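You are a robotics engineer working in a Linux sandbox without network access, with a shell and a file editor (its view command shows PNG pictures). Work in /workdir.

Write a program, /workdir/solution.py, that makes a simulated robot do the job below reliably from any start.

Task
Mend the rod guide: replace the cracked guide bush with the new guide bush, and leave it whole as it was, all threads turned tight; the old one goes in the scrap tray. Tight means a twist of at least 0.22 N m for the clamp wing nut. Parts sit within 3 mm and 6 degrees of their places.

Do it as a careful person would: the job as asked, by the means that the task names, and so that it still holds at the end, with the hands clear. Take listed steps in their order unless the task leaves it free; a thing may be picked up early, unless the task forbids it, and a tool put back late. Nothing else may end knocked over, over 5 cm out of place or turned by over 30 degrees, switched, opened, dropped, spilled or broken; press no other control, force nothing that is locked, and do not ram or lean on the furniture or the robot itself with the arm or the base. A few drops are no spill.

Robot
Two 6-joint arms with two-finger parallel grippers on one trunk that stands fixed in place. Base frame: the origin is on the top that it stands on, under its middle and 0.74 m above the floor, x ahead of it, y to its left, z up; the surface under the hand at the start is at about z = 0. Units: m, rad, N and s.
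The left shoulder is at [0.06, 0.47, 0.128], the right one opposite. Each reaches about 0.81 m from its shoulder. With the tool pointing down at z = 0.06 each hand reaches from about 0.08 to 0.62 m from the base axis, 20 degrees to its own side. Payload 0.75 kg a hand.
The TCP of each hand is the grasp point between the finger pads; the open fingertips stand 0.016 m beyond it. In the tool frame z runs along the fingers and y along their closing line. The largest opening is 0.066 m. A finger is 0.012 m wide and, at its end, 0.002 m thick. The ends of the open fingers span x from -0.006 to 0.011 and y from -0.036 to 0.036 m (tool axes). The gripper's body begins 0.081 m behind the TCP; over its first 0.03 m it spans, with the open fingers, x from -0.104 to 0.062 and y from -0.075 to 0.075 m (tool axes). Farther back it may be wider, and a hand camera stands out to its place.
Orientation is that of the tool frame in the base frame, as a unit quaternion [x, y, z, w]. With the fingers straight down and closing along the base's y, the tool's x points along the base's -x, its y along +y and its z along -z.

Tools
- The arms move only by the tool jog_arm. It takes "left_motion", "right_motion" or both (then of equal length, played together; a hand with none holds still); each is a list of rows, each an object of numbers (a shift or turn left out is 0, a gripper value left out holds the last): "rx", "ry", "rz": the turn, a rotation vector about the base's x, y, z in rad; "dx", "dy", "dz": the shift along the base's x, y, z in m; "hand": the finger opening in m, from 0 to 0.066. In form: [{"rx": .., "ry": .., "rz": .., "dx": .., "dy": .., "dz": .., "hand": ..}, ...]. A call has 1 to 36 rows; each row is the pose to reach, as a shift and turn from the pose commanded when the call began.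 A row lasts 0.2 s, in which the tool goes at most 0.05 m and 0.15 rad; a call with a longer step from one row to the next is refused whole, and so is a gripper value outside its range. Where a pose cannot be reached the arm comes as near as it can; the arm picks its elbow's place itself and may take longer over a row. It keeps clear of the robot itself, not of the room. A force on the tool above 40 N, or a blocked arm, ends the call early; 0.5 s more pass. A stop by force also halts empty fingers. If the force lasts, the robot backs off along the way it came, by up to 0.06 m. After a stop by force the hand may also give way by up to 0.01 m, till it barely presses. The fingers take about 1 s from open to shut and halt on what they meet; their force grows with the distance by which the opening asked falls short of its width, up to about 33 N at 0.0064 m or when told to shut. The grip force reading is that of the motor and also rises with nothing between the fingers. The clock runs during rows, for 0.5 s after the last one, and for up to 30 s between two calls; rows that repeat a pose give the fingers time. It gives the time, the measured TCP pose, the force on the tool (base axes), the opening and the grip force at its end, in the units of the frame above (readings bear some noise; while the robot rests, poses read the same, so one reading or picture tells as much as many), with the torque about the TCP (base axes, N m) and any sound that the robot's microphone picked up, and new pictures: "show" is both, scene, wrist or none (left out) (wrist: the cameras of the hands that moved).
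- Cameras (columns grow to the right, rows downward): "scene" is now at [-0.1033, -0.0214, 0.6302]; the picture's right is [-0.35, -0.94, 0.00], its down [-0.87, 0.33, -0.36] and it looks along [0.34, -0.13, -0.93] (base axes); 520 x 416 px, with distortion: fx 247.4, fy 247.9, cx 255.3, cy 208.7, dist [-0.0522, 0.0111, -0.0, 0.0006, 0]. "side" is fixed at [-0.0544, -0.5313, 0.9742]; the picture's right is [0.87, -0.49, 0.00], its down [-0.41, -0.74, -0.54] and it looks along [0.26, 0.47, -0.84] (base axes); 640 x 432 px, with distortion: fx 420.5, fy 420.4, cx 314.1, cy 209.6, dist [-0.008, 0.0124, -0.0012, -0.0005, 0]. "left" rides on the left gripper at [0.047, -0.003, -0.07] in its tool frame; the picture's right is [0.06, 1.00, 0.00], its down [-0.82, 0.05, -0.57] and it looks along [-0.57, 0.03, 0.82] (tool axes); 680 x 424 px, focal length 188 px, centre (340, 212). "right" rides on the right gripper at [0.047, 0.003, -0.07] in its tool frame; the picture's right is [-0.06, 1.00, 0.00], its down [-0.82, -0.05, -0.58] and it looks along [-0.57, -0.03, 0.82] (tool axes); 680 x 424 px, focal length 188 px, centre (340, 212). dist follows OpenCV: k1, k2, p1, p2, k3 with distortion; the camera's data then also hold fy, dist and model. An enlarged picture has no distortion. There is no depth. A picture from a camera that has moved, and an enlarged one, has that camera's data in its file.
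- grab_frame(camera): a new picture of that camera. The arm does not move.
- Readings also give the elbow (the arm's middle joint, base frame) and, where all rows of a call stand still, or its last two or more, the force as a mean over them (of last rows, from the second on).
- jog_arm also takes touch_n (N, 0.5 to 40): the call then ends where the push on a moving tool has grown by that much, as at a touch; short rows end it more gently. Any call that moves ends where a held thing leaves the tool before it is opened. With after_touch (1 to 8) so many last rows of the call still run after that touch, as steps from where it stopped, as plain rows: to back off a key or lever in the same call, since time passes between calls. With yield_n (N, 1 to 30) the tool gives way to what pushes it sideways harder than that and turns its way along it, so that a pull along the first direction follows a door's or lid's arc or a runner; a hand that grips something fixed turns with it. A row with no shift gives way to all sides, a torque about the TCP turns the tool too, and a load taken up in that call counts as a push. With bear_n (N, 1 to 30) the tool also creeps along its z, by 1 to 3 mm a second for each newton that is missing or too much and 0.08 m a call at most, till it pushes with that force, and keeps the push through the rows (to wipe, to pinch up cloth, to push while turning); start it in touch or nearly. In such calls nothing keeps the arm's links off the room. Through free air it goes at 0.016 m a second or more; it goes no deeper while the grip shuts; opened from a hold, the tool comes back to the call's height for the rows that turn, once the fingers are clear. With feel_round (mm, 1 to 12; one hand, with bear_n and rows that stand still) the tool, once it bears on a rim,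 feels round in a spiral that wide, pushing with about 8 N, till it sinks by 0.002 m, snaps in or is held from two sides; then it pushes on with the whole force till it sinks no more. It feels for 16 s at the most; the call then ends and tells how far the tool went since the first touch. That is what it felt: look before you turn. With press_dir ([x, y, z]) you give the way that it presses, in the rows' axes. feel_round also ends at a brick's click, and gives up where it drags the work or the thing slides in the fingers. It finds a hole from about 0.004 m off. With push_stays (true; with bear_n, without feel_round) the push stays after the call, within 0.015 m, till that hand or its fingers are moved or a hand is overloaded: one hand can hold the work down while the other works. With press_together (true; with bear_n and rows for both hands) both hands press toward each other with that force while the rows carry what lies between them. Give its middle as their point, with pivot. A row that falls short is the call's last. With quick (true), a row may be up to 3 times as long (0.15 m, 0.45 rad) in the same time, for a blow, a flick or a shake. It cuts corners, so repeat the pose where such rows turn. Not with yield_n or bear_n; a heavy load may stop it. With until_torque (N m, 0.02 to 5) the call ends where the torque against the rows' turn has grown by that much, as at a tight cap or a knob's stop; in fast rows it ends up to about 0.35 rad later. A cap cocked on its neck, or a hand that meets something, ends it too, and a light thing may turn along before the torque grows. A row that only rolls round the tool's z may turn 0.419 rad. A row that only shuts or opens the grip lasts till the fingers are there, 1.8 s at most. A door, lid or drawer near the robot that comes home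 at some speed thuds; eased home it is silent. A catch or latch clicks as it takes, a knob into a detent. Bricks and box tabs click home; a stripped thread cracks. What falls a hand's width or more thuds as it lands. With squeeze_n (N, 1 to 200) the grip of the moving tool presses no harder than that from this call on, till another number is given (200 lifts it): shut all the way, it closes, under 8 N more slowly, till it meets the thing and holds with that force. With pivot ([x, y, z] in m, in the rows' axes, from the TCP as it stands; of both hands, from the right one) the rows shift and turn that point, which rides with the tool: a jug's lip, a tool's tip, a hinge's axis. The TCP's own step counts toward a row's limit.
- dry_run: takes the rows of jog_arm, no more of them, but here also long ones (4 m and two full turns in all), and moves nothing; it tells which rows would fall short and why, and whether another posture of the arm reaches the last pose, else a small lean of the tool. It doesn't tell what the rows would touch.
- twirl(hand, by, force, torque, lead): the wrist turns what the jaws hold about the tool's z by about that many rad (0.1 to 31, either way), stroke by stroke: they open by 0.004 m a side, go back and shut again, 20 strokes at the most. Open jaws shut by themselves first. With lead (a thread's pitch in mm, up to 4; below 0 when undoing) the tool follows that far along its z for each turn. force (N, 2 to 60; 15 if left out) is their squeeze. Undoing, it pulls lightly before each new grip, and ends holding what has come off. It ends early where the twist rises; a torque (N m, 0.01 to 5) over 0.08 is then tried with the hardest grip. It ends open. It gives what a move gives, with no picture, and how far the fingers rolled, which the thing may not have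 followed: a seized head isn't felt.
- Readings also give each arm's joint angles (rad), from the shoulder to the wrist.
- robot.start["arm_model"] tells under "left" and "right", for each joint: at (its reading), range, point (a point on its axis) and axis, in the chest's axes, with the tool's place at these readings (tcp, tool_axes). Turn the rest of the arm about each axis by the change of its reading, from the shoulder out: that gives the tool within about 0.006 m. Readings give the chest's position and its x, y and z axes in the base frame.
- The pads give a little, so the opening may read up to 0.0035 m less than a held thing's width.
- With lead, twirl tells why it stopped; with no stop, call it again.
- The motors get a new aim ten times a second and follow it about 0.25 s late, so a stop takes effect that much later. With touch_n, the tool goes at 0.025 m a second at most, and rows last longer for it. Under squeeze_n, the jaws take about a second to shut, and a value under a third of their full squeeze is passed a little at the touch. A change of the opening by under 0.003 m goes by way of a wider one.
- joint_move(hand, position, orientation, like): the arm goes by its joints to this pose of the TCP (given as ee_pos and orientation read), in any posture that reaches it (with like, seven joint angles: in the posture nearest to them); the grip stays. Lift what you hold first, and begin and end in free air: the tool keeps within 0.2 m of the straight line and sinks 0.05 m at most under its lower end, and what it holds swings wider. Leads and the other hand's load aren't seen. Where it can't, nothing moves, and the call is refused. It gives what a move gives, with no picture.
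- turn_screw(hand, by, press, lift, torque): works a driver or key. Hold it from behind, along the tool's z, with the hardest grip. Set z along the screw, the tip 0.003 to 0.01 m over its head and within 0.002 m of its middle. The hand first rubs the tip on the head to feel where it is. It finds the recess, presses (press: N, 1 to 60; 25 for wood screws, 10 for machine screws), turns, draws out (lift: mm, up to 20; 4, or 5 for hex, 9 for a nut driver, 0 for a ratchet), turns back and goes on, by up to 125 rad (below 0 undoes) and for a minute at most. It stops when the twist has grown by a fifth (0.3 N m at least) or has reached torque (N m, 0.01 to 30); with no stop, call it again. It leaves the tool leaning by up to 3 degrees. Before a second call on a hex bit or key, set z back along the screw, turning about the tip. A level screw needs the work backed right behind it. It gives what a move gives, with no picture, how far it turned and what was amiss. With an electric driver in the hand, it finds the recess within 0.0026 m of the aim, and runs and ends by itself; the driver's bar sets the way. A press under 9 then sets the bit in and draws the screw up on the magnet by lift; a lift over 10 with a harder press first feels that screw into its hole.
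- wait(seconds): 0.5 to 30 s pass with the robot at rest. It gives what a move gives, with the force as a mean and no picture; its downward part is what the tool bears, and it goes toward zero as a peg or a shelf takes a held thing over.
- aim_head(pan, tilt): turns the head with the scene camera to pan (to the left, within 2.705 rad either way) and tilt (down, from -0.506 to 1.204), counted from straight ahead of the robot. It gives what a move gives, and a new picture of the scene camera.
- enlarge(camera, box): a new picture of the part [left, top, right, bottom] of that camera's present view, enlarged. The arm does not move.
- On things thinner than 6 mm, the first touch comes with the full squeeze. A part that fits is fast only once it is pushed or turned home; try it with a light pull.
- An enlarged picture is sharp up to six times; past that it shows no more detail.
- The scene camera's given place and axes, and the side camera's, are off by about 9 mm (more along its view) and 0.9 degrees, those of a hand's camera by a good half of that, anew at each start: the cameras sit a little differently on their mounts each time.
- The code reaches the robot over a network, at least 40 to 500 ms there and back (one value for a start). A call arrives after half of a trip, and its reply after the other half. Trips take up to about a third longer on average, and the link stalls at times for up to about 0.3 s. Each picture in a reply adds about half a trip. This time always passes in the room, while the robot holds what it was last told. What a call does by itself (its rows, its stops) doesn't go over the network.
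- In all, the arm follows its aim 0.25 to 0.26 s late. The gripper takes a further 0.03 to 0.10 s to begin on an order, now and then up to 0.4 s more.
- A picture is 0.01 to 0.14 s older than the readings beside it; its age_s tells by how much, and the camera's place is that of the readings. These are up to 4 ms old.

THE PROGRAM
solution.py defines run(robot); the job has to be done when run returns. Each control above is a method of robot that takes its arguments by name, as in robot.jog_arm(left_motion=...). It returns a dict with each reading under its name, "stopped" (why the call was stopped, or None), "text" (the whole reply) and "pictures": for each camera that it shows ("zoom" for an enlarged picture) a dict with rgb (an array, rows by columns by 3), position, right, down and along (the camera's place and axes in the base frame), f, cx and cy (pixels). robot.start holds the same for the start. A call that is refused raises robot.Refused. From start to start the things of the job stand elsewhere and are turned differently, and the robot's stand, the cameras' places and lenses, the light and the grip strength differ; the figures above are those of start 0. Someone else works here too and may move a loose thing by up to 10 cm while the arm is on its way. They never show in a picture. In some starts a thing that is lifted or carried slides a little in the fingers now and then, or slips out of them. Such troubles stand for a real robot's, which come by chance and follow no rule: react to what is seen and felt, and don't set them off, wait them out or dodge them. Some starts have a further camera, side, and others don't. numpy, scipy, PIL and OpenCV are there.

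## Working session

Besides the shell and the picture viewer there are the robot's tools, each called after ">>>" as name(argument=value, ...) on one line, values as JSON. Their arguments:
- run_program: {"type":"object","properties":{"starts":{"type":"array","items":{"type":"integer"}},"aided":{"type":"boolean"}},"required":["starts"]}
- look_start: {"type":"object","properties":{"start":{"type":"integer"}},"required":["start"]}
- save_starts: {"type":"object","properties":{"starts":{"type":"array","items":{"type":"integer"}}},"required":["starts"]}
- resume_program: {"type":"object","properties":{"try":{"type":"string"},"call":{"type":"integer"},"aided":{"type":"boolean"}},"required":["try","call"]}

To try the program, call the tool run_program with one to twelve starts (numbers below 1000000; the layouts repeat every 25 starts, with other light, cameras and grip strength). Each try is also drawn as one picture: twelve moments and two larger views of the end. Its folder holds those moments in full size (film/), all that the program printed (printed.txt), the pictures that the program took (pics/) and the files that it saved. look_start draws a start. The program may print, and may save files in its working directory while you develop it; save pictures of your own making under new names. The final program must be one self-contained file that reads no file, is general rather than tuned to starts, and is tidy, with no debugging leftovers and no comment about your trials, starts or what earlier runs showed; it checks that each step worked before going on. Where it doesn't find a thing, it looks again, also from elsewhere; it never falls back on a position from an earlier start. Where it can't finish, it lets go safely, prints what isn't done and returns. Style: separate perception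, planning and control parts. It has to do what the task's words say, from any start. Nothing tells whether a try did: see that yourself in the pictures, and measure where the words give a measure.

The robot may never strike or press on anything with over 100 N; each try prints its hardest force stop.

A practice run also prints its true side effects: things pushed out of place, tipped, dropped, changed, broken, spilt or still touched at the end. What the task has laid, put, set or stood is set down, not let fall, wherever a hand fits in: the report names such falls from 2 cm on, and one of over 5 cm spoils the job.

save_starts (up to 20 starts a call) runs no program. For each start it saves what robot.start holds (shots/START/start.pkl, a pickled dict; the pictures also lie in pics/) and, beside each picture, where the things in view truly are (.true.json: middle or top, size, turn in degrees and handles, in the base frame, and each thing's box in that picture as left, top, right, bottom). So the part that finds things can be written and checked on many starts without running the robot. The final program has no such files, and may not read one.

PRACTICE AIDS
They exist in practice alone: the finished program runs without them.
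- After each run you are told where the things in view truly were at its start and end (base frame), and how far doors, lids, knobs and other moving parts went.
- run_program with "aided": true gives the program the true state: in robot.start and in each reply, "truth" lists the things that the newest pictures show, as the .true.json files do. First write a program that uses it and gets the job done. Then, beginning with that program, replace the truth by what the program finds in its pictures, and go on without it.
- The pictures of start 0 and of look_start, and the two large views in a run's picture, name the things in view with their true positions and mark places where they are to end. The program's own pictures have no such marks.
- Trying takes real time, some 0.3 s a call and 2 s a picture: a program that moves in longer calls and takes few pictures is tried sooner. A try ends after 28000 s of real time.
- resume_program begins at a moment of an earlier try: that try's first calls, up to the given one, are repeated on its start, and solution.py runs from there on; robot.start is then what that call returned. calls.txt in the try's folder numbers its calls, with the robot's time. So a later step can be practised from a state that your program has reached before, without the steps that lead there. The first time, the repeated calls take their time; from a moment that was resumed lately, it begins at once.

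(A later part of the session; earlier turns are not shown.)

```bash
cd /workdir && cat src/f_bench.py src/g_chain.py src/h_estimate.py src/i_plan.py
```

```text
# ----------------------------------------------------------------------------
# Perception: what is known of the things
# ----------------------------------------------------------------------------

class Table:
    pose, up = np.eye(4), Z


class Part:
    """A thing whose pose T is kept in the frame of its holder: the table, the guide or a hand."""

    up = Z

    def __init__(self, name, kind, holder=None, T=None, seats=()):
        self.name, self.kind, self.holder, self.T, self.seats = name, kind, holder, T, seats
        self.as_built = self.lost = False
        self.grasp = None

    @property
    def pose(self):
        return self.holder.pose @ self.T

    @property
    def middle(self):
        return apply(self.pose, self.kind.middle)

    def put(self, holder, where=None):
        self.T = inv(holder.pose) @ (self.pose if where is None else where)
        self.holder, self.as_built, self.lost = holder, False, False
        x = self.T[:3, 0]
        if self.kind.round_about_x and abs(x[2]) < 0.9:
            z = unit(holder.up - x * (x @ holder.up))
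            self.T[:3, :3] = np.column_stack([x, np.cross(z, x), z])


class Bench:
    """The things of the job, and measuring them in pictures."""

    SURE, GOOD, FAIR = 0.8, 0.7, 0.58

    def __init__(self):
        self.guide = guide = Part("rod guide", BASE)
        self.tray = Part("scrap tray", TRAY)
        self.new_bush = Part("new bush", BUSH, seats=[SADDLE])
        self.rod = Part("rod", ROD, guide, pose(Z * ROD_HEIGHT))
        self.clamp = Part("clamp", CLAMP, guide, pose(SADDLE), [SADDLE])
        self.old_bush = Part("cracked bush", OLD_BUSH, guide, pose(SADDLE), [SADDLE])
        self.nuts = [Part("wing nut", NUT, guide, pose(stud + Z * CLAMP_TOP), [stud + Z * CLAMP_TOP]) for stud in STUDS]
        self.parts = [guide, self.tray, self.new_bush, self.rod, self.clamp, self.old_bush, *self.nuts]
        self.rod.as_built = self.clamp.as_built = self.old_bush.as_built = True

    def others(self, *left_out):
        """All that is known but the parts named, as one body in the room's frame."""
        known = [part for part in self.parts if self.guide.holder and part.holder and not part.lost]
        return Body(*[Placed(part.kind.body, part.pose) for part in known if part not in left_out])

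    def whole_guide(self):
        """The guide with the parts that have not been moved, and everything else."""
        built = [p for p in self.parts if p.as_built]
        return Body(BASE.body, *[Placed(p.kind.body, p.T) for p in built]), self.others(self.guide, *built)

    def over_guide(self, point, margin):
        return (np.abs(apply(inv(self.guide.pose), point)[:2]) < mm(100, 65) + margin).all()

    def sight(self, hand, view, insist):
        """Fits the guide in a hand's view, and so corrects both its pose and the hand's. Tells if it was found."""
        G, (body, others) = self.guide.pose, self.whole_guide()
        fit = refine(view, body, G, spread_of(4, 4, 1.2, 1.2), others, spacing=4.0)
        if insist and (fit.share < self.GOOD or hand.bearings.seen_at is None):
            trials = [pose(Z * z) @ G @ flat_pose(0, 0, 0, yaw * DEG)
                      for z in mm(-20, -10, 0, 10, 20) for yaw in range(-9, 10, 3)]
            wide = best_fit(view, body, BASE.middle, trials, 0.05, spread_of(10, 10, 3.5, 3.5), others)
            fit = max(fit, wide, key=lambda f: f.share)
        note("sight", round(fit.share, 2), fit.count, mmdeg(difference(G, fit.T)), pic=(view, body, fit, others))
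        if fit.share < (self.FAIR if insist else self.GOOD) or fit.count < 60:
            return False
        seen = hand.mount @ inv(view.camera) @ fit.T
        self.guide.T = hand.bearings.learn(hand.arm.joints, G, seen, fit.information)
        view.camera = hand.camera
        return True

    def measure(self, view, part, spread):
        """Fits a part near its known pose, and keeps the result if it is good."""
        kind, start, others = part.kind, part.pose, self.others(part)
        fit = refine(view, kind.body, start, spread, others)
        if fit.share < self.SURE:
            trials = [start] + scattered(start, kind.middle, 1.5 * spread, 80)
            wide = best_fit(view, kind.body, kind.middle, trials, 3 * spread[0], spread, others)
            fit = wide if wide.share > fit.share + 0.04 else fit
        note("measure", part.name, round(fit.share, 2), fit.count, mmdeg(difference(start, fit.T)), pic=(view, kind.body, fit, others), keep=(self, part, spread))
        if fit.share >= self.FAIR:
            part.put(part.holder, fit.T)
        return fit.share >= self.FAIR

    def search(self, view, part, near, closer):
        """The pose of a part anywhere in a view, or None. closer(point, radius) gives a closer view."""
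        kind, best = part.kind, Fit(None)
        plan = Plan(view, 0.015)
        mask = plan.coloured(kind.colour) if kind.colour else plan.standing_out()
        taken = plan.covered(self.others(part, self.guide, self.tray)) if kind.tumbles else plan.seen & False
        places = plan.patches(mask * ~taken, min(kind.radius, 1 if kind.colour else 0.02), 8 if kind.colour else 40)
        busy = plan.covered(self.others(*(p for p in self.parts if p not in (self.guide, self.tray) or p is part)))
        places.sort(key=lambda place: norm(place - near[:2]) + 0.15 * Plan.read(busy, place))
        for place in (np.r_[place, 0.015] for place in places[:10]):
            zoom = closer(place, 0.012 + 1.45 * kind.radius)
            fit = self.fit_tumbled(zoom, part, place) if kind.tumbles else self.fit_standing(zoom, part, place)
            note("search", part.name, round(fit.share, 2), fit.count, mmdeg(difference(np.eye(4), fit.T)), pic=(zoom, kind.body, fit, self.others(part)), keep=(self, part, place))
            best = max(best, fit, key=lambda f: f.merit * (f.count >= 60))
            if best.share >= self.SURE:
                break
        return best.T if best.share >= (self.GOOD if kind.tumbles else self.FAIR) else None

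    def fit_standing(self, view, part, place):
        """Fits a large thing that stands level on the table near a place, turned any way."""
        kind = part.kind
        body, others = self.whole_guide() if part is self.guide else (kind.body, self.others(part))
        trials = [flat_pose(*place[:2], 0, yaw) for yaw in np.arange(0, kind.period, 7.5 * DEG)]
        fit = best_fit(view, body, kind.middle, trials, 0.012 + 0.45 * kind.radius, spread_of(10, 6, 0.5, 5), others)
        fit.T = flat_pose(*fit.T[:2, 3], 0, heading(fit.T[:3, 0]))
        return fit

    def fit_tumbled(self, view, part, place):
        """Fits a small part that lies near a place in any way, on the table or on something."""
        kind, rng, trials = part.kind, np.random.default_rng(0), []
        pixel, highest = view.pixels(place), CLAMP_TOP if self.over_guide(place, 0.03) else PLATE_TOP
        for k in range(600):
            tumble = turn(kind.tumbles[k % len(kind.tumbles)] * np.pi / 2)
            rotation = turn(Z * rng.uniform(0, 2 * np.pi)) @ turn(rng.normal(0, 1 if k % 5 == 0 else 0.15, 3)) @ tumble
            rest = raised(kind.resting(rotation), highest * rng.uniform() ** 2)
            trials.append(pose(view.on_level(pixel, apply(rest, kind.middle)[2]) * (1, 1, 0)) @ rest)
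        spread, others = spread_of(6, 8, 10, 10), self.others(part)
        leaders = slid_home(view, kind.body, kind.middle, trials, 0.006 + 0.5 * kind.radius)[:8]
        trials = [T for leader in leaders for T in scattered(leader, kind.middle, 0.7 * spread, 16)] + leaders
        fit = best_fit(view, kind.body, kind.middle, trials or [rest], 0.004, spread, others, 10)
        twins = [turned_about(fit.T, kind.middle, fit.T[:3, axis] * angle)
                 for axis in range(3) for angle in (-np.pi / 2, np.pi / 2, np.pi)]
        return max(fit, best_fit(view, kind.body, kind.middle, twins, 0.004, spread, others, 4), key=lambda f: f.merit)

    def found(self, part, T):
        """Takes note of a part's pose after a search, and of whether it sits on its seat in the guide."""
        if part.holder and part.kind.period == np.pi and part.pose[:3, 0] @ T[:3, 0] < 0:
            T = T @ flat_pose(0, 0, 0, np.pi)
        at = apply(inv(self.guide.pose), T[:3, 3]) if part.seats else None
        seated = any(norm((at - seat)[:2]) < 4 * MM and at[2] > seat[2] - 6 * MM for seat in part.seats)
        part.put(self.guide if seated else Table, T)

# ----------------------------------------------------------------------------
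# Planning: an arm's kinematics
# ----------------------------------------------------------------------------

class Chain:
    """The six turning joints of one arm, from the robot's own model."""

    def __init__(self, start, side):
        model = start["arm_model"][side]
        chest = pose(start["chest position"], np.array(start["chest axes"], float).T)
        self.used = [i for i, axis in enumerate(model["axis"]) if norm(axis) > 0.5]
        self.axes = unit(np.array(model["axis"])[self.used]) @ chest[:3, :3].T
        self.points = apply(chest, np.array(model["point"])[self.used])
        self.at = np.array(model["at"])[self.used]
        self.low, self.high = np.array(model["range"])[self.used].T
        axes = Rotation.from_matrix(np.array(model["tool_axes"]).T).as_matrix()
        self.tool = chest @ pose(model["tcp"], axes)
        self.shoulder = self.points[1]

    def links(self, q):
        """Tool pose, and the axis and a point of each joint."""
        T, axes, points = np.eye(4), [], []
        for axis, point, R in zip(self.axes, self.points, turn(self.axes * (q - self.at)[:, None])):
            axes.append(T[:3, :3] @ axis)
            points.append(apply(T, point))
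            T = T @ pose(point - R @ point, R)
        return T @ self.tool, np.array(axes), np.array(points)

    def forward(self, q):
        """Tool pose, and its shift and turn in the base's axes per unit of each joint."""
        T, axes, points = self.links(q)
        return T, np.vstack([np.cross(axes, T[:3, 3] - points).T, axes.T])

    def tool_pose(self, q):
        return self.links(q)[0]

    def spare(self, q):
        """How much farther the wrist could go from the shoulder."""
        shoulder, elbow, wrist = self.links(q)[2][[1, 2, 4]]
        return norm(elbow - shoulder) + norm(wrist - elbow) - norm(wrist - shoulder)

    def guess(self, T):
        """Joints with the elbow up and the tool pointing down, turned toward pose T."""
        q = np.array([self.axes[0, 2] * heading(T[:3, 3] - self.shoulder), 0.2, 1.4, 0, 1.5, 0])
        now, axes, _ = self.links(q)
        q[5] = axes[5] @ turn_vector(T @ inv(now))
        return q

    def solve(self, T, q):
        """Joints near q that give pose T, or None."""
        q = np.array(q, float)
        for _ in range(40):
            now, J = self.forward(q)
            error = np.r_[T[:3, 3] - now[:3, 3], turn_vector(T[:3, :3] @ now[:3, :3].T)]
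            if norm(error) < 1e-6:
                return q
            step = np.linalg.solve(J.T @ J + 1e-7 * np.eye(6), J.T @ error)
            q += step * min(1.0, 0.3 / np.abs(step).max())
        return None



class Bearings:
    """Where the tool truly is, given the joints' readings: a Kalman filter fed by sightings of the guide.

    Its state: an offset for each joint, a shift of the arm's foot, a small rest (shift, turn) that holds
    only near the posture of the latest sighting, and the guide's slide on the table since that sighting.
    """

    REST = np.r_[[0.5 * MM] * 3, [0.15 * DEG] * 3]
    CREEP = np.r_[0.4 * MM, 0.4 * MM, 0.2 * DEG]
    SHOVE = np.r_[0.02, 0.02, 10 * DEG]

    def __init__(self, chain):
        self.chain = chain
        self.state = np.zeros(18)
        spread = np.r_[3 * DEG, [1.8 * DEG] * 5, 0.012, 0.012, 0.004, self.REST, np.zeros(3)]
        self.covariance = np.diag(spread ** 2)
        self.seen_at = None

    def _fading(self, q):
        return 0.0 if self.seen_at is None else float(np.exp(-2 * norm((q - self.seen_at)[:5])))

    def true_pose(self, q):
        rest = self.state[9:15] * self._fading(q)
        T = self.chain.tool_pose(q + self.state[:6])
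        return pose(T[:3, 3] + self.state[6:9] + rest[:3], turn(rest[3:]) @ T[:3, :3])

    def joints_for(self, T, near):
        """The readings at which the tool is truly at T, or None."""
        q = np.array(near, float)
        for _ in range(2):
            rest = self.state[9:15] * self._fading(q)
            goal = pose(T[:3, 3] - self.state[6:9] - rest[:3], turn(-rest[3:]) @ T[:3, :3])
            q = self.chain.solve(goal, q + self.state[:6])
            if q is None:
                return None
            q = q - self.state[:6]
        return q

    def _slope(self, q, guide):
        """The guide's seeming motion, in its own axes, per unit of state."""
        motion = np.hstack([self.chain.forward(q + self.state[:6])[1], np.eye(6)[:, :3], np.eye(6)])
        shift = motion[:3] + np.cross(motion[3:].T, guide[:3, 3] - self.true_pose(q)[:3, 3]).T
        back = -guide[:3, :3].T
        return np.hstack([np.vstack([back @ shift, back @ motion[3:]]), np.eye(6)[:, [0, 1, 5]]])

    def learn(self, q, guide, seen, information):
        """Takes in the guide's pose as seen from the tool. Returns the guide's pose on the table."""
        noise = np.linalg.inv(information / 6 + np.diag(1 / np.r_[[0.01] * 3, [0.05] * 3] ** 2))
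        noise += np.diag(np.r_[[0.1 * MM] * 3, [0.05 * DEG] * 3] ** 2)
        fading = self._fading(q)
        scale = np.r_[np.ones(9), [fading] * 6, np.ones(3)]
        covariance = self.covariance * np.outer(scale, scale)
        covariance += np.diag(np.r_[np.zeros(9), self.REST ** 2 * max(1 - fading ** 2, 0.2), self.CREEP ** 2])
        prior = self.state = self.state * scale
        self.seen_at = q
        for attempt in range(3):
            H = self._slope(q, guide)
            moved = guide @ flat_pose(*self.state[15:17], 0, self.state[17])
            surprise = difference(inv(self.true_pose(q)) @ moved, seen) + H @ (self.state - prior)
            if attempt == 0 and surprise @ np.linalg.solve(H @ covariance @ H.T + noise, surprise) > 20:
                covariance[15:, 15:] += np.diag(self.SHOVE ** 2)
            gain = covariance @ H.T @ np.linalg.inv(H @ covariance @ H.T + noise)
            self.state = prior + gain @ surprise
        self.covariance = covariance - gain @ H @ covariance
        slide, self.state[15:] = self.state[15:].copy(), 0
        return guide @ flat_pose(*slide[:2], 0, slide[2])


# ----------------------------------------------------------------------------
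# Planning: grasps, free places and the hand's room
# ----------------------------------------------------------------------------

def from_above(tip, yaw):
    """The tool's pose with the fingers straight down and their ends at this point."""
    return pose(np.asarray(tip) + Z * FINGER_END, pointing_down(yaw))


class Grasp:
    """A way to hold a part, given in its frame: where the fingers end, how they point, and how they close.

    A proper grasp serves to fit the part. Any other only takes it to the bare table, where the hand leans
    so that the part's direction up comes as near to upright as the gripper's body allows. With rise (1 or
    -1) the hand leans sideways instead, that finger uppermost, and the part is tipped over.
    """

    def __init__(self, tip, approach, closing, width, proper=False, up=Z, rise=0, offset=3.5):
        axes = np.column_stack([np.cross(closing, approach), closing, approach])
        self.T = pose(mm(*tip), axes) @ pose(-X * offset * MM - Z * FINGER_END)
        self.width, self.opening, self.proper, self.rise = width * MM, (width + 15) * MM, proper, rise
        wanted = heading((-up @ approach, up @ axes[:, 0]))
        lean = np.clip(wanted, -45 * DEG, 33 * DEG)
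        self.lean = -45 * DEG * rise * X if rise else lean * Y
        self.left_askew = 100 * DEG if rise else abs(wanted - lean)


def swung(centre, beyond, approach, closing, degrees, width, **options):
    """A grasp that is swung about its closing line, which runs through centre; the fingers end beyond that."""
    approach = turn(closing * degrees * DEG) @ approach
    return Grasp(np.add(centre, beyond * approach), approach, closing, width, **options)


SIGNS = (-1, 1)
NUT_FINGER_HEIGHT = 3.5 * MM
GRASPS = {
    NUT: [Grasp((0, 0, NUT_FINGER_HEIGHT / MM), -Z, s * Y, 17.7, True, offset=0) for s in SIGNS]
    + [swung((0, 0, 19), 5, -Z, s * X, angle, 40.3) for s in SIGNS for angle in range(0, 360, 15)],
    CLAMP: [Grasp((0, 24 * s, 5), -Z, s * X, 24, True, offset=0) for s in SIGNS]
    + [swung((0, -24 * s, 10), 5, -Z, s * X, angle, 24) for s in SIGNS for angle in (-25, 0, 25)]
    + [Grasp((4 * t, -20 * s * t, 8.5), -t * X, s * Z, 17, rise=s) for s in SIGNS for t in SIGNS]
    + [Grasp((0, -20 * s, 8), Z, s * X, 24, rise=1) for s in SIGNS],
    BUSH: [Grasp((0, 0, 8), -Z, s * X, 35, True) for s in SIGNS]
    + [swung((0, 0, 0), 0, -Z, s * X, angle, 35) for s in SIGNS for angle in (-40, -20, 20)]
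    + [swung((0, 0, 0), 4, -Z, s * Y, angle, 26) for s in SIGNS for angle in (-15, 0, 15)]
    + [swung((14 * t, 0, 0), 5, -t * X, closing, angle, 34, up=np.cross(closing, X) * t * np.sign(angle))
       for closing in (Y, -Y, Z, -Z) for t in SIGNS for angle in (-45, 33)],
    ROD: [Grasp((KNOB[0] / MM, 0, -5), -Z, s * Y, 22, True, offset=3) for s in SIGNS],
}
GRASPS[OLD_BUSH] = GRASPS[BUSH]


def resting_as_held(part, yaw):
    """The pose at which a held part is set down at the origin, with the tool so turned."""
    return part.kind.resting(pointing_down(yaw) @ turn(part.grasp.lean) @ part.grasp.T[:3, :3].T)


def detours(start, end):
    """The two upper corners of a way: first as they are, then moved ever farther from the pole."""
    way = (end - start)[:3, 3]
    closest = start[:3, 3] + way * np.clip(-(start[:2, 3] @ way[:2]) / (way[:2] @ way[:2] + 1e-9), 0, 1)
    yield start, end
    for size in (0.02, 0.04, 0.07, 0.1):
        aside = pose((unit(closest * (1, 1, 0)) + 0.5 * (X + Z)) * size)
        yield from ((aside @ start, end), (start, aside @ end), (aside @ start, aside @ end))


class Room:
    """The bare table as the head saw it, the camera pole, and what stands tall at the table's far side."""

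    HAND = np.array([mm(x, s * y, -90) for s in SIGNS for x, y in (
        (-104, 8), (-98, 28), (-70, 35), (-45, 55), (-22, 75), (8, 76), (36, 68), (60, 48), (62, 16))])
    POLE_RADIUS = 0.033
    MARGIN = 0.03

    def __init__(self, bench):
        self.bench = bench
        self.bare, self.ahead = np.zeros(Plan.POINTS.shape[:2], bool), np.ones(Plan.POINTS.shape[:2])

    def chart(self, view):
        bare = cv2.morphologyEx(Plan(view).bare().astype(np.uint8), cv2.MORPH_OPEN, np.ones((7, 7), np.uint8)) > 0
        self.bare = bare & (Plan.POINTS[..., 0] > -0.02)
        low = bare | Plan.within(self.bench.guide.pose, mm(-100, -65), mm(100, 65))
        self.ahead = Plan.depth(np.maximum.accumulate(low[::-1], axis=0)[::-1])

    def crowding(self, hand, q):
        """A measure of how near the gripper comes to the pole, which leans back, and to the tall things."""
        hull = apply(hand.chain.tool_pose(q), np.vstack([self.HAND, finger_skin(0.04)]))
        pole = np.hypot(hull[:, 0] + np.maximum(0.4 * hull[:, 2] - 0.035, 0), hull[:, 1]).min() - self.POLE_RADIUS
        hull = apply(hand.bearings.true_pose(q), self.HAND)
        gaps = np.array([pole, (Plan.read(self.ahead, hull) + 0.3 * hull[:, 2]).min()])
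        return 10 * np.maximum(self.MARGIN - gaps, 0).sum() + 100 * max(0.005 - pole, 0)

    def cost(self, hand, poses):
        joints = [hand.joints_for(T) for T in poses]
        if any(q is None or abs(q[5]) > 2.75 for q in joints):
            return np.inf
        return sum(self.crowding(hand, q) + 15 * max(0.03 - hand.chain.spare(q), 0) + 0.01 * q[5] ** 2 for q in joints)

    def way(self, hand, start, end, goal):
        """Poses that lead to the goal by these two corners, which are moved where the way would be crowded."""
        here, ways = hand.pose, []
        for corners in detours(start, end):
            first, second = map(hand.drawn_in, corners)
            stops = [first] * (norm(first - here) > 3 * MM) + [second] * (norm(second - goal) > 3 * MM) + [goal]
            try:
                costs = [self.crowding(hand, q) for q in [hand.arm.joints] + hand.path(stops, 0.02)]
            except Trouble:
                continue
            if max(costs) < max(costs[0], costs[-1], 0.12) + 0.03:
                return stops
            ways.append((max(costs), stops))
        if not ways:
            raise Trouble(f"the {hand.side} arm has no way to where it is needed")
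        return min(ways, key=lambda way: way[0])[1]

    def easiest(self, hand, options):
        """Of several lists of tool poses, the index of the one that suits the arm best."""
        costs = [self.cost(hand, poses) for poses in options]
        if min(costs) == np.inf:
            raise Trouble(f"a place is out of the {hand.side} arm's reach")
        return int(np.argmin(costs))

    def serves(self, hand, part, places):
        """Whether a hand that holds the part properly reaches one of these poses, with something to spare."""
        spare = pose(unit((places[0][:3, 3] - hand.chain.shoulder) * (1, 1, 0)) * 0.01 + Z * 0.07)
        return any(self.cost(hand, [spare @ P @ grasp.T]) < np.inf
                   for P in places for grasp in GRASPS[part.kind] if grasp.proper)

    def best_grasp(self, hand, part, places):
        """The grasp that suits the part as it lies, and its cost; a proper one has to suit one of these poses too."""
        others, costs = self.bench.others(part), []
        for grasp in GRASPS[part.kind]:
            T = part.pose @ grasp.T
            lean, hull = np.arccos(np.clip(-T[2, 2], -1, 1)), apply(T, self.HAND)
            possible = lean < 56 * DEG and hull[:, 2].min() > 0.025 and (abs(T[2, 1]) < 0.35 or grasp.rise or grasp.proper)
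            cost = self.cost(hand, [T, T @ pose(-Z * 0.04)]) if possible else np.inf
            if cost < np.inf and grasp.proper:
                cost += 2 * lean ** 2 + min((self.cost(hand, [P @ grasp.T]) for P in places), default=0)
            elif cost < np.inf:
                cost += 1 + 0.5 * lean ** 2 + 1.5 * grasp.left_askew
            if cost < np.inf and part.holder is Table:
                skin = np.vstack([apply(T, finger_skin(grasp.opening)), hull - Z * 0.02])
                cost += 0.15 * others.hides(100 * Z, skin).sum()
            costs.append(cost)
        note("grasps", hand.side, int(np.argmin(costs)), np.sort(costs)[:3])
        return GRASPS[part.kind][int(np.argmin(costs))], min(costs)

    def free_place(self, part, near, hands):
        """A pose on the bare table, near a point and within these hands' reach, for the part that the first holds."""
        bench, points = self.bench, Plan.POINTS
        taken = Plan.within(bench.guide.pose, mm(-120, -85), mm(120, 85))
        taken |= Plan.within(bench.guide.pose, mm(0, -25), mm(210, 25))
        for other in bench.parts:
            if other.holder is Table and other not in (part, bench.guide):
                taken |= np.linalg.norm(points - other.middle[:2], axis=2) < other.kind.radius
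        depth = Plan.depth(self.bare & ~taken)
        cost = np.linalg.norm(points - near[:2], axis=2) + 5 * np.maximum(0.09 - self.ahead, 0)
        cost += 5 * np.maximum(0.15 - np.linalg.norm(points, axis=2), 0)
        for hand in hands:
            reach = np.linalg.norm(points - hand.chain.shoulder[:2], axis=2)
            cost += 20 * np.maximum(np.abs(reach - 0.375) - 0.16, 0)
        options = []
        for yaw in np.arange(0, 2 * np.pi, np.pi / 6):
            rest = resting_as_held(part, yaw)
            ends = [s * rest[:3, 1] * max(part.kind.radius - 0.022, 0) for s in (-1, 0, 1)]
            low = [point * share for point in apply(rest @ part.grasp.T, self.HAND) if point[2] < 0.055 for share in (0.5, 1)]
            room = np.min([Plan.read(depth, points + point[:2]) for point in ends + low], axis=0)
            total = cost + 20 * np.maximum(0.036 - room, 0)
            place = pose((*points[np.unravel_index(total.argmin(), total.shape)], 0)) @ rest
            options.append((total.min() + self.cost(hands[0], [raised(place, z) @ inv(part.T) for z in (0, 0.1)]), place))
        total, place = min(options, key=lambda option: option[0])
        if total == np.inf:
            raise Trouble(f"there is no place for the {part.name}")
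        return place

    def viewpoint(self, hand, spot):
        """A pose from which the hand's camera sees a spot of the table."""
        back = (hand.chain.shoulder - spot) * (1, 1, 0)
        tip = spot * (1, 1, 0) + unit(back) * max(0.01, norm(back) - 0.52) + Z * max(0.1, spot[2] + 0.06)
        options = [[from_above(tip + away, heading(back) + k * np.pi / 4)]
                   for away in (0 * X, unit(back) * 0.06, unit(tip * (1, 1, 0)) * 0.06) for k in range(-2, 3)]
        return options[self.easiest(hand, options)][0]

    def stroke_range(self, hand, tip):
        """The half turn of the wrist's roll in which the hand is least crowded over this point."""
        q = hand.joints_for(from_above(tip, heading(hand.chain.shoulder - tip)))
        if q is None:
            raise Trouble(f"a wing nut is out of the {hand.side} arm's reach")
        rolls = np.arange(-2.5, 2.51, 0.1)
        costs = [self.crowding(hand, np.r_[q[:5], r]) + 0.003 * r * r for r in rolls]
        low = rolls[np.convolve(costs, np.ones(32), "valid").argmin()]
        return low, low + np.pi
```

```bash
cd /workdir && cat src/k_arm.py src/l_hand.py
```

```text
# ----------------------------------------------------------------------------
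# Control: the link to the robot, and moving a soft arm exactly
# ----------------------------------------------------------------------------

class Trouble(Exception):
    """A step could not be done, perhaps because a part was not where it was thought to be."""

    def __init__(self, message, missing=None):
        super().__init__(message)
        self.missing = missing


class Link:
    """Calls the robot and keeps its latest readings."""

    def __init__(self, robot):
        self.robot, self.readings = robot, dict(robot.start)

    def call(self, name, **arguments):
        try:
            reply = getattr(self.robot, name)(**arguments)
        except self.robot.Refused as refusal:
            raise Trouble(f"the robot refused a call ({refusal})") from refusal
        self.readings.update(reply)
        return reply


class Arm:
    """One arm in terms of its motors' readings.

    Friction makes each joint trail its aim by some play, and weight makes it sag. Both are added to the
    rows, so that the joints come to rest where they are wanted. The robot does not tell its aim; a Kalman
    filter keeps track of it, along with the play and what the sag's formula misses.
    """

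    PLAY = np.array([4.0, 11.4, 7.8, 1.9, 1.9, 5.0]) * 1e-3
    BIAS = np.array([1.0, 4.0, 2.0, 0.4, 0.8, 0.5]) * 1e-3
    SCATTER = np.array([1.3, 3.0, 3.2, 1.7, 3.2, 3.0]) * 1e-3
    MOST_ROWS = 36

    def __init__(self, link, side):
        self.link, self.side = link, side
        self.chain = Chain(link.robot.start, side)
        self.play, self.bias = self.PLAY.copy(), np.zeros(6)
        self.covariance = np.diag(np.r_[np.zeros(6), self.BIAS, 0.15 * self.PLAY] ** 2)
        self._lose_aim()

    def reading(self, name):
        return self.link.readings[f"{self.side}_{name}"]

    @property
    def joints(self):
        direct = np.array(self.reading("joint angles"))[self.chain.used]
        tool = pose(self.reading("ee_pos"), Rotation.from_quat(self.reading("orientation")).as_matrix())
        derived = self.chain.solve(tool, direct)
        return direct if derived is None or np.abs(derived - direct).max() > 0.02 else (direct + derived) / 2

    def sag(self, q):
        points = self.chain.links(q)[2]
        outward = unit((points[4] - self.chain.shoulder) * (1, 1, 0))
        elbow, wrist = (points[[2, 4]] - self.chain.shoulder) @ outward
        return self.bias + (0, -0.0555 * elbow - 0.0325 * wrist, -0.0248 * (wrist - elbow), 0, 0, 0)

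    def _aim_jacobian(self):
        """An error of the aim stays fixed in the base's axes for the shift, and in the tool's for the turn."""
        T, J = self.chain.forward(self.aim)
        return np.vstack([J[:3], T[:3, :3].T @ J[3:]])

    def _lose_aim(self):
        q = self.joints
        self.aim = q + self.sag(q)
        J = self._aim_jacobian()
        self.covariance[:6], self.covariance[:, :6] = 0, 0
        self.covariance[:6, :6] = J @ np.diag((self.PLAY + 4e-3) ** 2) @ J.T

    def _learn(self, senses, travel):
        q = self.joints
        driven = (senses != 0) | (self.PLAY < 2e-3)
        self.covariance[6:12, 6:12] += np.diag(self.BIAS ** 2) * min(travel + 0.03, 1)
        to_joints = np.linalg.pinv(self._aim_jacobian(), 1e-3)
        H = np.hstack([to_joints, -np.eye(6), -np.diag(senses)])[driven]
        surprise = (q - self.aim + self.sag(q))[driven]
        spread = H @ self.covariance @ H.T + np.diag((self.SCATTER + self.PLAY * (senses == 0))[driven] ** 2)
        if surprise @ np.linalg.solve(spread, surprise) > 100:
            return
        gain = self.covariance @ H.T @ np.linalg.inv(spread)
        change = gain @ surprise
        self.aim = self.aim + to_joints @ change[:6]
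        self.bias, self.play = self.bias + change[6:12], self.play + change[12:]
        self.covariance -= gain @ H @ self.covariance
        note('   arm', senses.astype(int), np.round(surprise * 1e3, 1), np.round(self.bias * 1e3, 1), np.round(self.play * 1e3, 1))

    def follow(self, path, opening=None, hold=2, free=True, show="none", **options):
        """Plays joint positions, one a row. A joint that the path leaves where it is keeps its aim.

        The play is taken out again at the end, or the joints would creep on.
        free: the hand touches nothing, so the way the joints follow can be learned from.
        """
        before = self.joints
        aims, aim, mark = [], self.aim, before
        senses, run = np.zeros(6), np.zeros(6)
        for q in path:
            moving = np.abs(q - mark) > 5e-4
            sense = np.where(moving, np.sign(q - mark), senses)
            run = np.where(sense == senses, run, 0) + np.abs(q - mark) * moving
            senses, mark = sense, np.where(moving, q, mark)
            aim = np.where(senses != 0, q + self.sag(q) + senses * self.play, aim)
            aims.append(aim)
        aims += [aim] * hold + [aim - senses * self.play]
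        for first in range(0, len(aims), self.MOST_ROWS):
            last = first + self.MOST_ROWS >= len(aims)
            reply = self.send(aims[first:first + self.MOST_ROWS], opening, show=show if last else "none", **options)
        if free:
            self._learn(senses * (run > 4e-3), norm((path[-1] - before)[:5]))
        return reply

    def relax(self):
        """Aims at where the joints are, so that the tool stops pressing."""
        q = self.joints
        self.send([(self.aim + q + self.sag(q)) / 2, q + self.sag(q)])

    def send(self, aims, opening=None, **options):
        """Plays aims for the joints as they are."""
        origin, rows = self.chain.tool_pose(self.aim), []
        for aim in aims:
            T = self.chain.tool_pose(aim)
            step = np.r_[T[:3, 3] - origin[:3, 3], turn_vector(T[:3, :3] @ origin[:3, :3].T)]
            rows.append(dict(zip(("dx", "dy", "dz", "rx", "ry", "rz"), map(float, step))))
            if opening is not None:
                rows[-1]["hand"] = float(min(opening, FULL_OPENING))
        reply = self.link.call("jog_arm", **{f"{self.side}_motion": rows}, **options)
        self.aim = aims[-1]
        short = "out of reach" in reply["text"]
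        if short or reply["stopped"]:
            note("STOP", reply["stopped"], [t for t in reply["text"].split("\n") if ": [" not in t][-4:])
            self._lose_aim()
            raise Trouble(f"the {self.side} arm was stopped ({reply['stopped'] or 'out of reach'})")
        return reply


def eased(count):
    """Shares of a way, row by row, that start and end gently; no step is longer than 1 / count."""
    steps = np.r_[0.5, np.ones(max(count - 1, 0)), 0.5, 0.2] if count > 1 else np.array([0.75, 0.25])
    return np.cumsum(steps) / steps.sum()


class Hand:
    """One hand in terms of its true pose, as far as the sightings of the guide have told it."""

    up = -Z

    def __init__(self, link, side):
        self.link, self.side = link, side
        self.arm = Arm(link, side)
        self.chain = self.arm.chain
        self.bearings = Bearings(self.chain)
        self.mount = nominal_mount(side)
        self.lens = View(link.robot.start["pictures"][side])

    @property
    def pose(self):
        return self.bearings.true_pose(self.arm.joints)

    @property
    def opening(self):
        return float(self.arm.reading("width"))

    def joints_for(self, goal):
        """Readings that give this true pose, with the wrist's roll within half a turn; None if there are none."""
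        q = self.bearings.joints_for(goal, self.chain.guess(goal))
        if q is None:
            return None
        q[5] = wrap(q[5])
        within = (q > self.chain.low + 0.02).all() and (q < self.chain.high - 0.02).all()
        return q if within and self.chain.spare(q) > 4 * MM else None

    def drawn_in(self, T):
        """The nearest pose on the level way from T to the shoulder that the arm reaches with ease."""
        inward = unit((self.chain.shoulder - T[:3, 3]) * (1, 1, 0))
        for nearer in (pose(inward * shift) @ T for shift in np.arange(0, 0.2, 0.01)):
            q = self.joints_for(nearer)
            if q is not None and self.chain.spare(q) > 0.012:
                return nearer
        return T

    def route(self, start, end, speed, spin=0.11):
        """Joint positions along which the tool goes straight while the wrist rolls evenly."""
        unrolled = np.r_[np.ones(5), 0]
        A, B = self.chain.tool_pose(start * unrolled), self.chain.tool_pose(end * unrolled)
        shift, twist, roll = B[:3, 3] - A[:3, 3], turn_vector(B @ inv(A)), end[5] - start[5]
        count = int(np.ceil(max(norm(shift) / speed, (norm(twist) + abs(roll)) / spin, 1)))
        q, path = start * unrolled, []
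        for t in eased(count):
            q = self.chain.solve(pose(A[:3, 3] + t * shift, turn(t * twist) @ A[:3, :3]), q)
            if q is None:
                raise Trouble("a pose is out of reach")
            path.append(q + (1 - unrolled) * (start[5] + t * roll))
        return path

    def path(self, goals, speed):
        """Joint positions that lead straight from one true pose to the next."""
        q, path = self.arm.joints, []
        for goal in goals:
            end = self.joints_for(goal)
            if end is None:
                raise Trouble("a pose is out of reach")
            path += self.route(q, end, speed)
            q = end
        return path

    def go(self, *goals, speed=0.03, **options):
        reply = self.arm.follow(self.path(goals, speed), **options)
        note("go", self.side, err(self, goals[-1]))
        return reply

    def settle(self, goal, point=Z * FINGER_END, within=0.8 * MM):
        """Corrects the pose until a point of the tool is over its place at the goal."""
        gain = 0.7
        for _ in range(7):
            before = apply(self.pose, point)
            off, lean = before - apply(goal, point), turn_vector(self.pose @ inv(goal))
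            far = abs(off[2]) > 1.8 * MM or norm(off[:2]) > 3.5 * MM
            if far or norm(lean[:2]) > 1.3 * DEG or abs(lean[2]) > 4 * DEG:
                self.go(goal)
            elif norm(off[:2]) > within or abs(lean[2]) > 0.7 * DEG:
                self.trim(goal, point, gain)
                gain = gain + 0.4 if norm(apply(self.pose, point) - before) < 0.25 * MM else 0.7
            else:
                return

    def feed(self, goal, way, beyond):
        """Goes in steps along a direction to the goal and beyond it, until something holds the tool back.

        Returns how far short of the goal the tool ends.
        """
        short = way @ (goal - self.pose)[:3, 3]
        for left in np.linspace(short, -beyond, 1 + int(np.ceil(max(short + beyond, MM) / (5.6 * MM))))[1:]:
            self.go(pose(-way * left) @ goal, speed=0.004, free=False, hold=1)
            short = way @ (goal - self.pose)[:3, 3]
            lag, push = short - left, -way @ self.arm.reading("contact_force")
            note("  fed", round(lag * 1e3, 1), round(push, 1))
            if lag / MM + 0.5 * push > 7.3:
                self.arm.relax()
                break
        note("feed", round(short * 1e3, 1), round(left * 1e3, 1), ft(self))
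        return short

    def trim(self, goal, point, gain):
        """Brings a point of the tool over its place at the goal by the wrist alone, which has little play."""
        q, T = self.arm.joints, self.pose
        J = self.chain.forward(q + self.bearings.state[:6])[1][:, 3:]
        moves = J[:3] + np.cross(J[3:].T, T[:3, :3] @ point).T
        error = np.r_[(apply(goal, point) - apply(T, point))[:2], turn_vector(goal @ inv(T))[2]]
        step = np.linalg.solve(np.vstack([moves[:2], J[5]]), error)
        step[2] *= abs(error[2]) > 0.3 * DEG
        self.arm.follow([q + np.r_[0, 0, 0, gain * step]], hold=1)
        note("trim", mmdeg(np.r_[apply(self.pose, point) - apply(goal, point), turn_vector(self.pose @ inv(goal))]))

    def grip(self, opening, **options):
        return self.arm.send([self.arm.aim] * 2, opening, **options)

    def roll(self, angle, before=None, step=0.4, **options):
        """Rolls the wrist to this reading, after setting the fingers to the opening before."""
        aim = self.arm.aim
        by = angle - aim[5]
        count = max(int(np.ceil(abs(by) / step)), 1)
        shares = np.r_[[0] * 2 * (before is not None), np.arange(1, count + 1) / count, 1]
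        return self.arm.send([aim + np.r_[np.zeros(5), by * t] for t in shares], before, **options)

    def view(self, reply=None, box=None):
        """A picture of the hand's camera, with the fingers masked and the camera's true pose."""
        if box is not None:
            picture = self.link.call("enlarge", camera=self.side, box=box)["pictures"]["zoom"]
        else:
            picture = (reply or self.link.call("grab_frame", camera=self.side))["pictures"][self.side]
        view = View(picture)
        view.camera = self.camera
        block_fingers(view, self.mount, self.opening)
        return view

    def closer(self, point, radius):
        """An enlarged view of a ball round this point."""
        return self.view(box=self.lens.frame(self.camera, point, radius))

    @property
    def camera(self):
        return self.pose @ self.mount

    def calibrate(self):
        """Finds the camera's true place on the hand from the fingers' edges."""
        shots = []
        for opening in (0.04, 0.015, FULL_OPENING):
            reply = self.arm.send([self.arm.aim] * 3, opening, show="wrist")
            shots.append((View(reply["pictures"][self.side]), self.opening))
        zoom = self.link.call("enlarge", camera=self.side, box=[int(k * n / 3) for k in (1, 2) for n in self.lens.size])
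        shots.append((View(zoom["pictures"]["zoom"]), self.opening))
        mount = find_mount(self.side, shots)
        if mount is not None:
            self.mount = mount
        return mount is not None


class Head:
    """The scene camera."""

    TILT = 1.2

    def __init__(self, link):
        self.link, self.lens = link, None
        self.pans = deque((0.0, 0.5, -0.5))

    def view(self, pan):
        self.lens = View(self.link.call("aim_head", pan=pan, tilt=self.TILT)["pictures"]["scene"])
        return self.lens

    def closer(self, point, radius):
        box = self.lens.frame(self.lens.camera, point, radius)
        return View(self.link.call("enlarge", camera="scene", box=box)["pictures"]["zoom"])
```

```bash
cd /workdir && cat src/m_skills.py
```

```text
# ----------------------------------------------------------------------------
# Control: handling parts
# ----------------------------------------------------------------------------

class Handling:
    """Finding, picking up, carrying and placing, each checked by sight or feel."""

    CLEAR = 0.10
    HOVER = 0.035

    def __init__(self, link):
        self.left, self.right, self.head = Hand(link, "left"), Hand(link, "right"), Head(link)
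        self.bench = Bench()
        self.room = Room(self.bench)

    def load(self, hand):
        return next((part for part in self.bench.parts if part.holder is hand), None)

    def lowest(self, hand, T):
        """The height of the fingers' ends or of their load, with the tool at this pose."""
        load = self.load(hand)
        points = np.vstack([Z * FINGER_END, *([apply(load.T, load.kind.points)] if load else [])])
        return apply(T, points)[:, 2].min()

    def travel(self, hand, goal, **options):
        """Up, across and down to a pose, with the fingers and their load above everything on the table."""
        here, stops = hand.pose, [goal]
        if norm((goal - here)[:2, 3]) > 0.012 or norm(turn_vector(goal @ inv(here))) > 0.2:
            start, end = (raised(T, max(self.CLEAR - self.lowest(hand, T), 0)) for T in (here, goal))
            stops = self.room.way(hand, start, end, goal)
        return hand.go(*stops, **options)

    def park(self, hand):
        inward = -np.sign(hand.chain.shoulder[1])
        goal = from_above(hand.chain.shoulder * (1, 1, 0) + (0.14, inward * 0.14, 0.19), heading((-1, -inward)))
        if norm(difference(hand.pose, goal)) > 0.03:
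            self.travel(hand, goal)

    def use(self, hand):
        """Makes room for this hand, and lets it find its bearings."""
        self.park(self.left if hand is self.right else self.right)
        if hand.bearings.seen_at is None:
            self.take_bearings(hand)

    def spot(self, part):
        """A part's pose as the head's camera finds it, from one side or another; None if it does not."""
        self.park(self.left)
        self.park(self.right)
        for pan in self.head.pans:
            view = self.head.view(pan)
            T = self.bench.search(view, part, part.middle if part.holder else mm(200, 0, 0), self.head.closer)
            if T is not None:
                return T

    def survey(self, part):
        T = self.spot(part)
        if T is None:
            raise Trouble(f"the {part.name} is not to be seen", part)
        self.bench.found(part, T)
        if part is self.bench.guide:
            self.room.chart(self.head.lens)

    def likely_spots(self, part):
        """Where a lost part was last known, where the head sees it, and round the guide, which hides things."""
        yield part.middle
        T = self.spot(part)
        if T is not None:
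            yield apply(T, part.kind.middle)
        for x, y in ((-90, -80), (-90, 80), (70, 80), (70, -80)):
            yield apply(self.bench.guide.pose, mm(x, y, 0))

    def locate(self, part):
        """Finds a lost part with the hands' cameras."""
        for spot in self.likely_spots(part):
            hand = self.left if spot[1] > 0.08 else self.right
            self.use(hand)
            reply = self.travel(hand, self.room.viewpoint(hand, spot), opening=FULL_OPENING, show="wrist")
            T = self.bench.search(self.look(hand, reply, False), part, spot, hand.closer)
            if T is not None:
                return self.bench.found(part, T)
        raise Trouble(f"the {part.name} is not to be found", part)

    def look(self, hand, reply=None, insist=True):
        """Takes the hand's bearings from the guide. insist: the guide has to be in sight from here."""
        view = hand.view(reply)
        if not self.bench.sight(hand, view, insist) and insist:
            raise Trouble("the rod guide is not where it was", self.bench.guide)
        return view

    def take_bearings(self, hand):
        """Looks at the guide from well above it, twice over if this hand never has."""
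        for height in (0.17, 0.13)[:1 + (hand.bearings.seen_at is None)]:
            middle = self.bench.guide.pose[:3, 3]
            back = (hand.chain.shoulder - middle) * (1, 1, 0)
            tip = middle + unit(back) * max(0.06, norm(back) - 0.5) + Z * height
            goal = from_above(tip, heading(back) + (0.17 - height) * 10)
            view = self.look(hand, self.travel(hand, goal, show="wrist"))
        return view

    def examine(self, hand, part, spread):
        margin = 3 * spread[0] + 0.2 * part.kind.radius
        return self.bench.measure(hand.closer(part.middle, part.kind.radius + margin), part, spread)

    def find(self, hand, part, spread):
        if not self.examine(hand, part, spread):
            raise Trouble(f"the {part.name} is not where it was", part)

    def seize(self, hand, part, places):
        """Goes to a part, looks at it twice on the way down, and grips it."""
        built_in = part.holder is self.bench.guide
        spread = spread_of(1.5, 1, 1.5, 1.5) if built_in else spread_of(5, 6, 5, 5)
        for _ in range(4):
            grasp, cost = self.room.best_grasp(hand, part, places)
            if cost == np.inf:
                raise Trouble(f"the {part.name} is out of the {hand.side} arm's reach")
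            planned = part.pose @ grasp.T
            reply = self.travel(hand, planned @ pose(-Z * self.HOVER), opening=grasp.opening, show="wrist")
            self.look(hand, reply, built_in)
            self.find(hand, part, spread)
            change = difference(planned, part.pose @ grasp.T)
            if norm(change[:3]) < 6 * MM and norm(change[3:]) < 10 * DEG:
                break
        else:
            raise Trouble(f"the {part.name} does not keep its place", part)
        goal = part.pose @ grasp.T
        if built_in or grasp.proper and not self.bench.over_guide(part.middle, 0.02):
            hand.go(goal, speed=0.012)
        elif hand.feed(goal, goal[:3, 2], 0.0) > 5 * MM:
            raise Trouble(f"the fingers do not get down to the {part.name}", part)
        self.look(hand, insist=built_in)
        self.find(hand, part, spread / 2)
        hand.settle(part.pose @ grasp.T, within=1 * MM)
        hand.grip(0.0)
        note("seize", part.name, grasp.proper, ft(hand))
        if abs(hand.opening + 1 * MM - grasp.width) > 2.5 * MM:
            raise Trouble(f"the {part.name} was not gripped", part)
        part.put(hand)
        part.grasp = grasp

    def draw_out(self, hand, part):
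        """Lifts the held part straight off its seat."""
        rest, height = hand.pose, 0.011
        if self.bench.over_guide(part.middle, 0.0):
            free_from = STUD_TOP + 0.008 if part.kind in (CLAMP, NUT) else ROD_HEIGHT + 0.005
            height = max(height, free_from - self.lowest(hand, rest))
        if hand.feed(raised(rest, height), Z, 0.0) > 7 * MM:
            hand.go(rest, speed=0.006, free=False)
            hand.grip(part.grasp.opening)
            part.put(Table)
            raise Trouble(f"the {part.name} does not come off", part)
        self.check_hold(hand, part)

    def check_hold(self, hand, part):
        """Measures how the part sits in the fingers."""
        if hand.opening < part.grasp.width - 4.5 * MM:
            raise Trouble(f"the {part.name} slipped out of the fingers", part)
        if not self.examine(hand, part, spread_of(2, 2.5, 5, 4)):
            self.examine(hand, part, spread_of(4, 5, 14, 10))
        note("held", part.name, mmdeg(difference(inv(part.grasp.T), part.T)), round(hand.opening * 1e3, 1))

    def able_hands(self, part, places):
        """The hands that can bring a part to one of these poses, or take it from there."""
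        hands = [hand for hand in (self.right, self.left) if not places or self.room.serves(hand, part, places)]
        if not hands:
            raise Trouble(f"the place of the {part.name} is out of reach")
        return hands

    def fetch(self, part, places=(), anyhow=False):
        """Gets a part into a hand that can take it to one of these poses. Returns that hand.

        On the way it may have to be found again, handed on by way of the table, or, unless it may be held
        anyhow, turned up.
        """
        hands = self.able_hands(part, places)

        def effort(hand):
            return self.room.best_grasp(hand, part, ())[1] + 0.3 * (hand not in hands) + 0.2 * (hand is self.left)
        for _ in range(8):
            if part.lost:
                self.locate(part)
            held = part.holder in (self.right, self.left)
            hand = part.holder if held else min((self.right, self.left), key=effort)
            self.use(hand)
            if not held:
                self.seize(hand, part, places if hand in hands and not anyhow else ())
                self.draw_out(hand, part)
            if hand in hands and (anyhow or part.grasp.proper):
                return hand
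            self.put_aside(hand, part, hands[0])
        raise Trouble(f"the {part.name} does not come to lie so that it can be taken")

    def let_go(self, hand, part, holder, insist):
        """Opens, draws back, and measures how the part has come to rest."""
        hand.grip(part.grasp.opening)
        part.put(holder)
        self.look(hand, hand.go(hand.pose @ pose(-Z * self.HOVER), speed=0.012, show="wrist"), insist)
        self.find(hand, part, spread_of(2, 2, 3, 3))

    def let_topple(self, hand, part):
        """Opens and draws back from a part that stands on an edge, so that it settles as it will."""
        hand.grip(part.grasp.opening)
        part.put(Table)
        part.lost = True
        hand.go(hand.pose @ pose(-Z * self.HOVER), speed=0.012)

    def tip_over(self, hand, part):
        """With the part standing on an edge, loosens the grip and draws it over that edge with the upper finger."""
        hand.grip(hand.opening + 6 * MM)
        here = hand.pose
        back = -unit(here[:3, 2] * (1, 1, 0))
        hand.go(*[pose(back * a + Z * b) @ here for a, b in mm((12, 2), (30, 8), (45, 35))], speed=0.004, free=False)
        part.put(Table, here @ part.T)
        part.lost = True

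    def lower(self, hand, part, place):
        """Lowers the held part until it rests on a level surface, at this pose."""
        self.look(hand, self.travel(hand, raised(place, 0.014) @ inv(part.T), show="wrist"), False)
        self.check_hold(hand, part)
        if hand.feed(place @ inv(part.T), -Z, 0.018) > 8 * MM:
            raise Trouble(f"something is in the way of the {part.name}")

    def put_aside(self, hand, part, taker):
        """Sets the held part down on the bare table, within the reach of the hand that takes it next."""
        self.lower(hand, part, self.room.free_place(part, apply(self.bench.guide.pose, SADDLE), [hand, taker]))
        if part.grasp.rise:
            self.tip_over(hand, part)
        elif part.grasp.left_askew > 3 * DEG:
            self.let_topple(hand, part)
        else:
            self.let_go(hand, part, Table, False)

    def insert(self, hand, part, places, mouth):
        """Lowers the held part to one of these poses in the guide's frame; it enters at the height mouth above it."""
        guide = self.bench.guide
        place = places[self.room.easiest(hand, [[guide.pose @ P @ inv(part.T)] for P in places])]

        def tool(height):
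            return raised(guide.pose @ place, height) @ inv(part.T)
        self.look(hand, self.travel(hand, tool(mouth + 0.016), show="wrist"))
        for _ in range(4):
            self.check_hold(hand, part)
            self.look(hand, hand.go(tool(mouth + 4 * MM), speed=0.012, show="wrist"))
            self.check_hold(hand, part)
            hand.settle(tool(mouth + 4 * MM), part.T[:3, 3])
            if hand.feed(tool(0), -Z, 6 * MM) < 4 * MM:
                break
            self.look(hand, hand.go(tool(mouth + 0.01), speed=0.006, free=False, show="wrist"))
        else:
            self.put_aside(hand, part, hand)
            raise Trouble(f"the {part.name} does not go in")
        self.let_go(hand, part, guide, True)
        note("inserted", part.name, mmdeg(difference(place, part.T)))


class Threading(Handling):
    """Turning the wing nuts by half turns of the wrist, with the fingers on the hub between the wings."""

    PITCH = 1.25 * MM
    THREAD = 7.7 * MM
    PASSING = 0.054
    TIGHT = 0.62

    def over_stud(self, hand, stud, height, roll):
        """The tool's pose on a stud's axis, with the fingers' ends at this height and the wrist at this roll."""
        tip = apply(self.bench.guide.pose, stud + Z * height)
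        T = from_above(tip, heading(hand.chain.shoulder - tip))
        q = hand.joints_for(T)
        if q is None:
            raise Trouble(f"a wing nut is out of the {hand.side} arm's reach")
        return T @ pose(rotation=turn(Z * (roll - q[5])))

    def wing_roll(self, hand, nut, stud, low):
        """The wrist's roll within half a turn above low at which the fingers pass beside the wings."""
        T = self.over_stud(hand, stud, CLAMP_TOP, 0.0)
        return low + (heading((inv(T) @ nut.pose)[:3, 0]) - low) % np.pi

    def on_hub(self, hand, nut, stud, low=None):
        """The tool's pose for gripping the hub: with the wrist's roll above low, or else near its present one."""
        low = hand.arm.joints[5] - np.pi / 2 if low is None else low
        return self.over_stud(hand, stud, nut.T[2, 3] + NUT_FINGER_HEIGHT, self.wing_roll(hand, nut, stud, low))

    def gauge(self, hand, nut, stud, reply):
        """Measures the height and turn of a nut on its stud."""
        self.look(hand, reply)
        if not self.examine(hand, nut, spread_of(0.7, 1.5, 1.5, 20)):
            raise Trouble("a wing nut is not to be seen on its stud", nut)
        note("nut at", mmdeg(difference(pose(stud), nut.T)))
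        nut.T = flat_pose(*stud[:2], nut.T[2, 3], heading(nut.T[:3, 0]))

    def reach_nut(self, hand, nut, stud, low):
        self.use(hand)
        above = raised(self.on_hub(hand, nut, stud, low), 0.028)
        self.gauge(hand, nut, stud, self.travel(hand, above, opening=self.PASSING, show="wrist"))
        goal = self.on_hub(hand, nut, stud)
        self.look(hand, hand.go(raised(goal, 0.028), goal, speed=0.012, show="wrist"))
        hand.settle(self.on_hub(hand, nut, stud), within=1 * MM)

    def regrip(self, hand, nut, stud, low, look):
        reply = hand.roll(self.wing_roll(hand, nut, stud, low), self.PASSING, show="wrist" if look else "none")
        if look:
            self.gauge(hand, nut, stud, reply)
            hand.settle(self.on_hub(hand, nut, stud), within=1.2 * MM)

    def turn_nut(self, hand, nut, roll, shut=True):
        """Grips the hub and rolls the wrist to this reading."""
        before = hand.arm.joints[5]
        hand.roll(roll, 0.0 if shut else None)
        turned = before - hand.arm.joints[5]
        nut.T = raised(nut.T, turned * self.PITCH / (2 * np.pi)) @ pose(rotation=turn(Z * turned))
        note("turn", round(turned, 2), ft(hand))
        if abs(hand.opening - 2 * HUB_RADIUS) > 3.5 * MM:
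            raise Trouble("a wing nut was not gripped", nut)

    def unscrew(self, hand, nut, stud):
        """Undoes a nut and lifts it off its stud."""
        low, _ = self.room.stroke_range(hand, nut.middle)
        self.reach_nut(hand, nut, stud, low + 0.2)
        for stroke in range(22):
            self.turn_nut(hand, nut, low)
            if nut.T[2, 3] > CLAMP_TOP + self.THREAD + 0.6 * MM:
                rest = hand.pose
                if hand.feed(raised(rest, 0.011), Z, 0.0) < 7 * MM:
                    nut.put(hand, hand.pose @ inv(rest) @ nut.pose)
                    nut.grasp = min(GRASPS[NUT], key=lambda grasp: norm(turn_vector(nut.T @ grasp.T)) + (not grasp.proper))
                    return self.draw_out(hand, nut)
                hand.go(rest, free=False)
            self.regrip(hand, nut, stud, low + 0.2, stroke % 3 == 0 and nut.T[2, 3] < CLAMP_TOP + self.THREAD)
        raise Trouble("a wing nut does not come off")

    def tighten(self, hand, nut, high):
        """Turns on in small steps while the twist is watched. Tells if the nut got tight within the stroke."""
        hand.grip(0.0)
        twist = 0.0
        while hand.arm.joints[5] < high - 0.02:
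            step = float(np.clip((self.TIGHT - twist) / 2.2, 0.04, 0.22))
            self.turn_nut(hand, nut, hand.arm.aim[5] + step, shut=False)
            twist = abs(hand.arm.reading("torque")[2])
            if twist >= self.TIGHT:
                return True
        return False

    def screw_down(self, hand, nut, stud):
        """Runs a nut down its stud and turns it tight."""
        low, high = self.room.stroke_range(hand, nut.middle)
        self.reach_nut(hand, nut, stud, low - 0.2)
        for stroke in range(26):
            near_seat = nut.T[2, 3] < CLAMP_TOP + 1.2 * MM
            if not near_seat:
                self.turn_nut(hand, nut, high)
            elif self.tighten(hand, nut, high):
                break
            self.regrip(hand, nut, stud, low - 0.2, stroke % 3 == 2 or nut.T[2, 3] < CLAMP_TOP + 1.9 * MM)
        else:
            raise Trouble("a wing nut does not get tight")
        hand.roll(hand.arm.joints[5] - 0.3)
        hand.grip(self.PASSING)
        self.gauge(hand, nut, stud, hand.go(raised(hand.pose, 0.03), show="wrist"))
        if abs(nut.T[2, 3] - CLAMP_TOP) > 1.5 * MM:
            raise Trouble("a wing nut is tight before it is down")
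```

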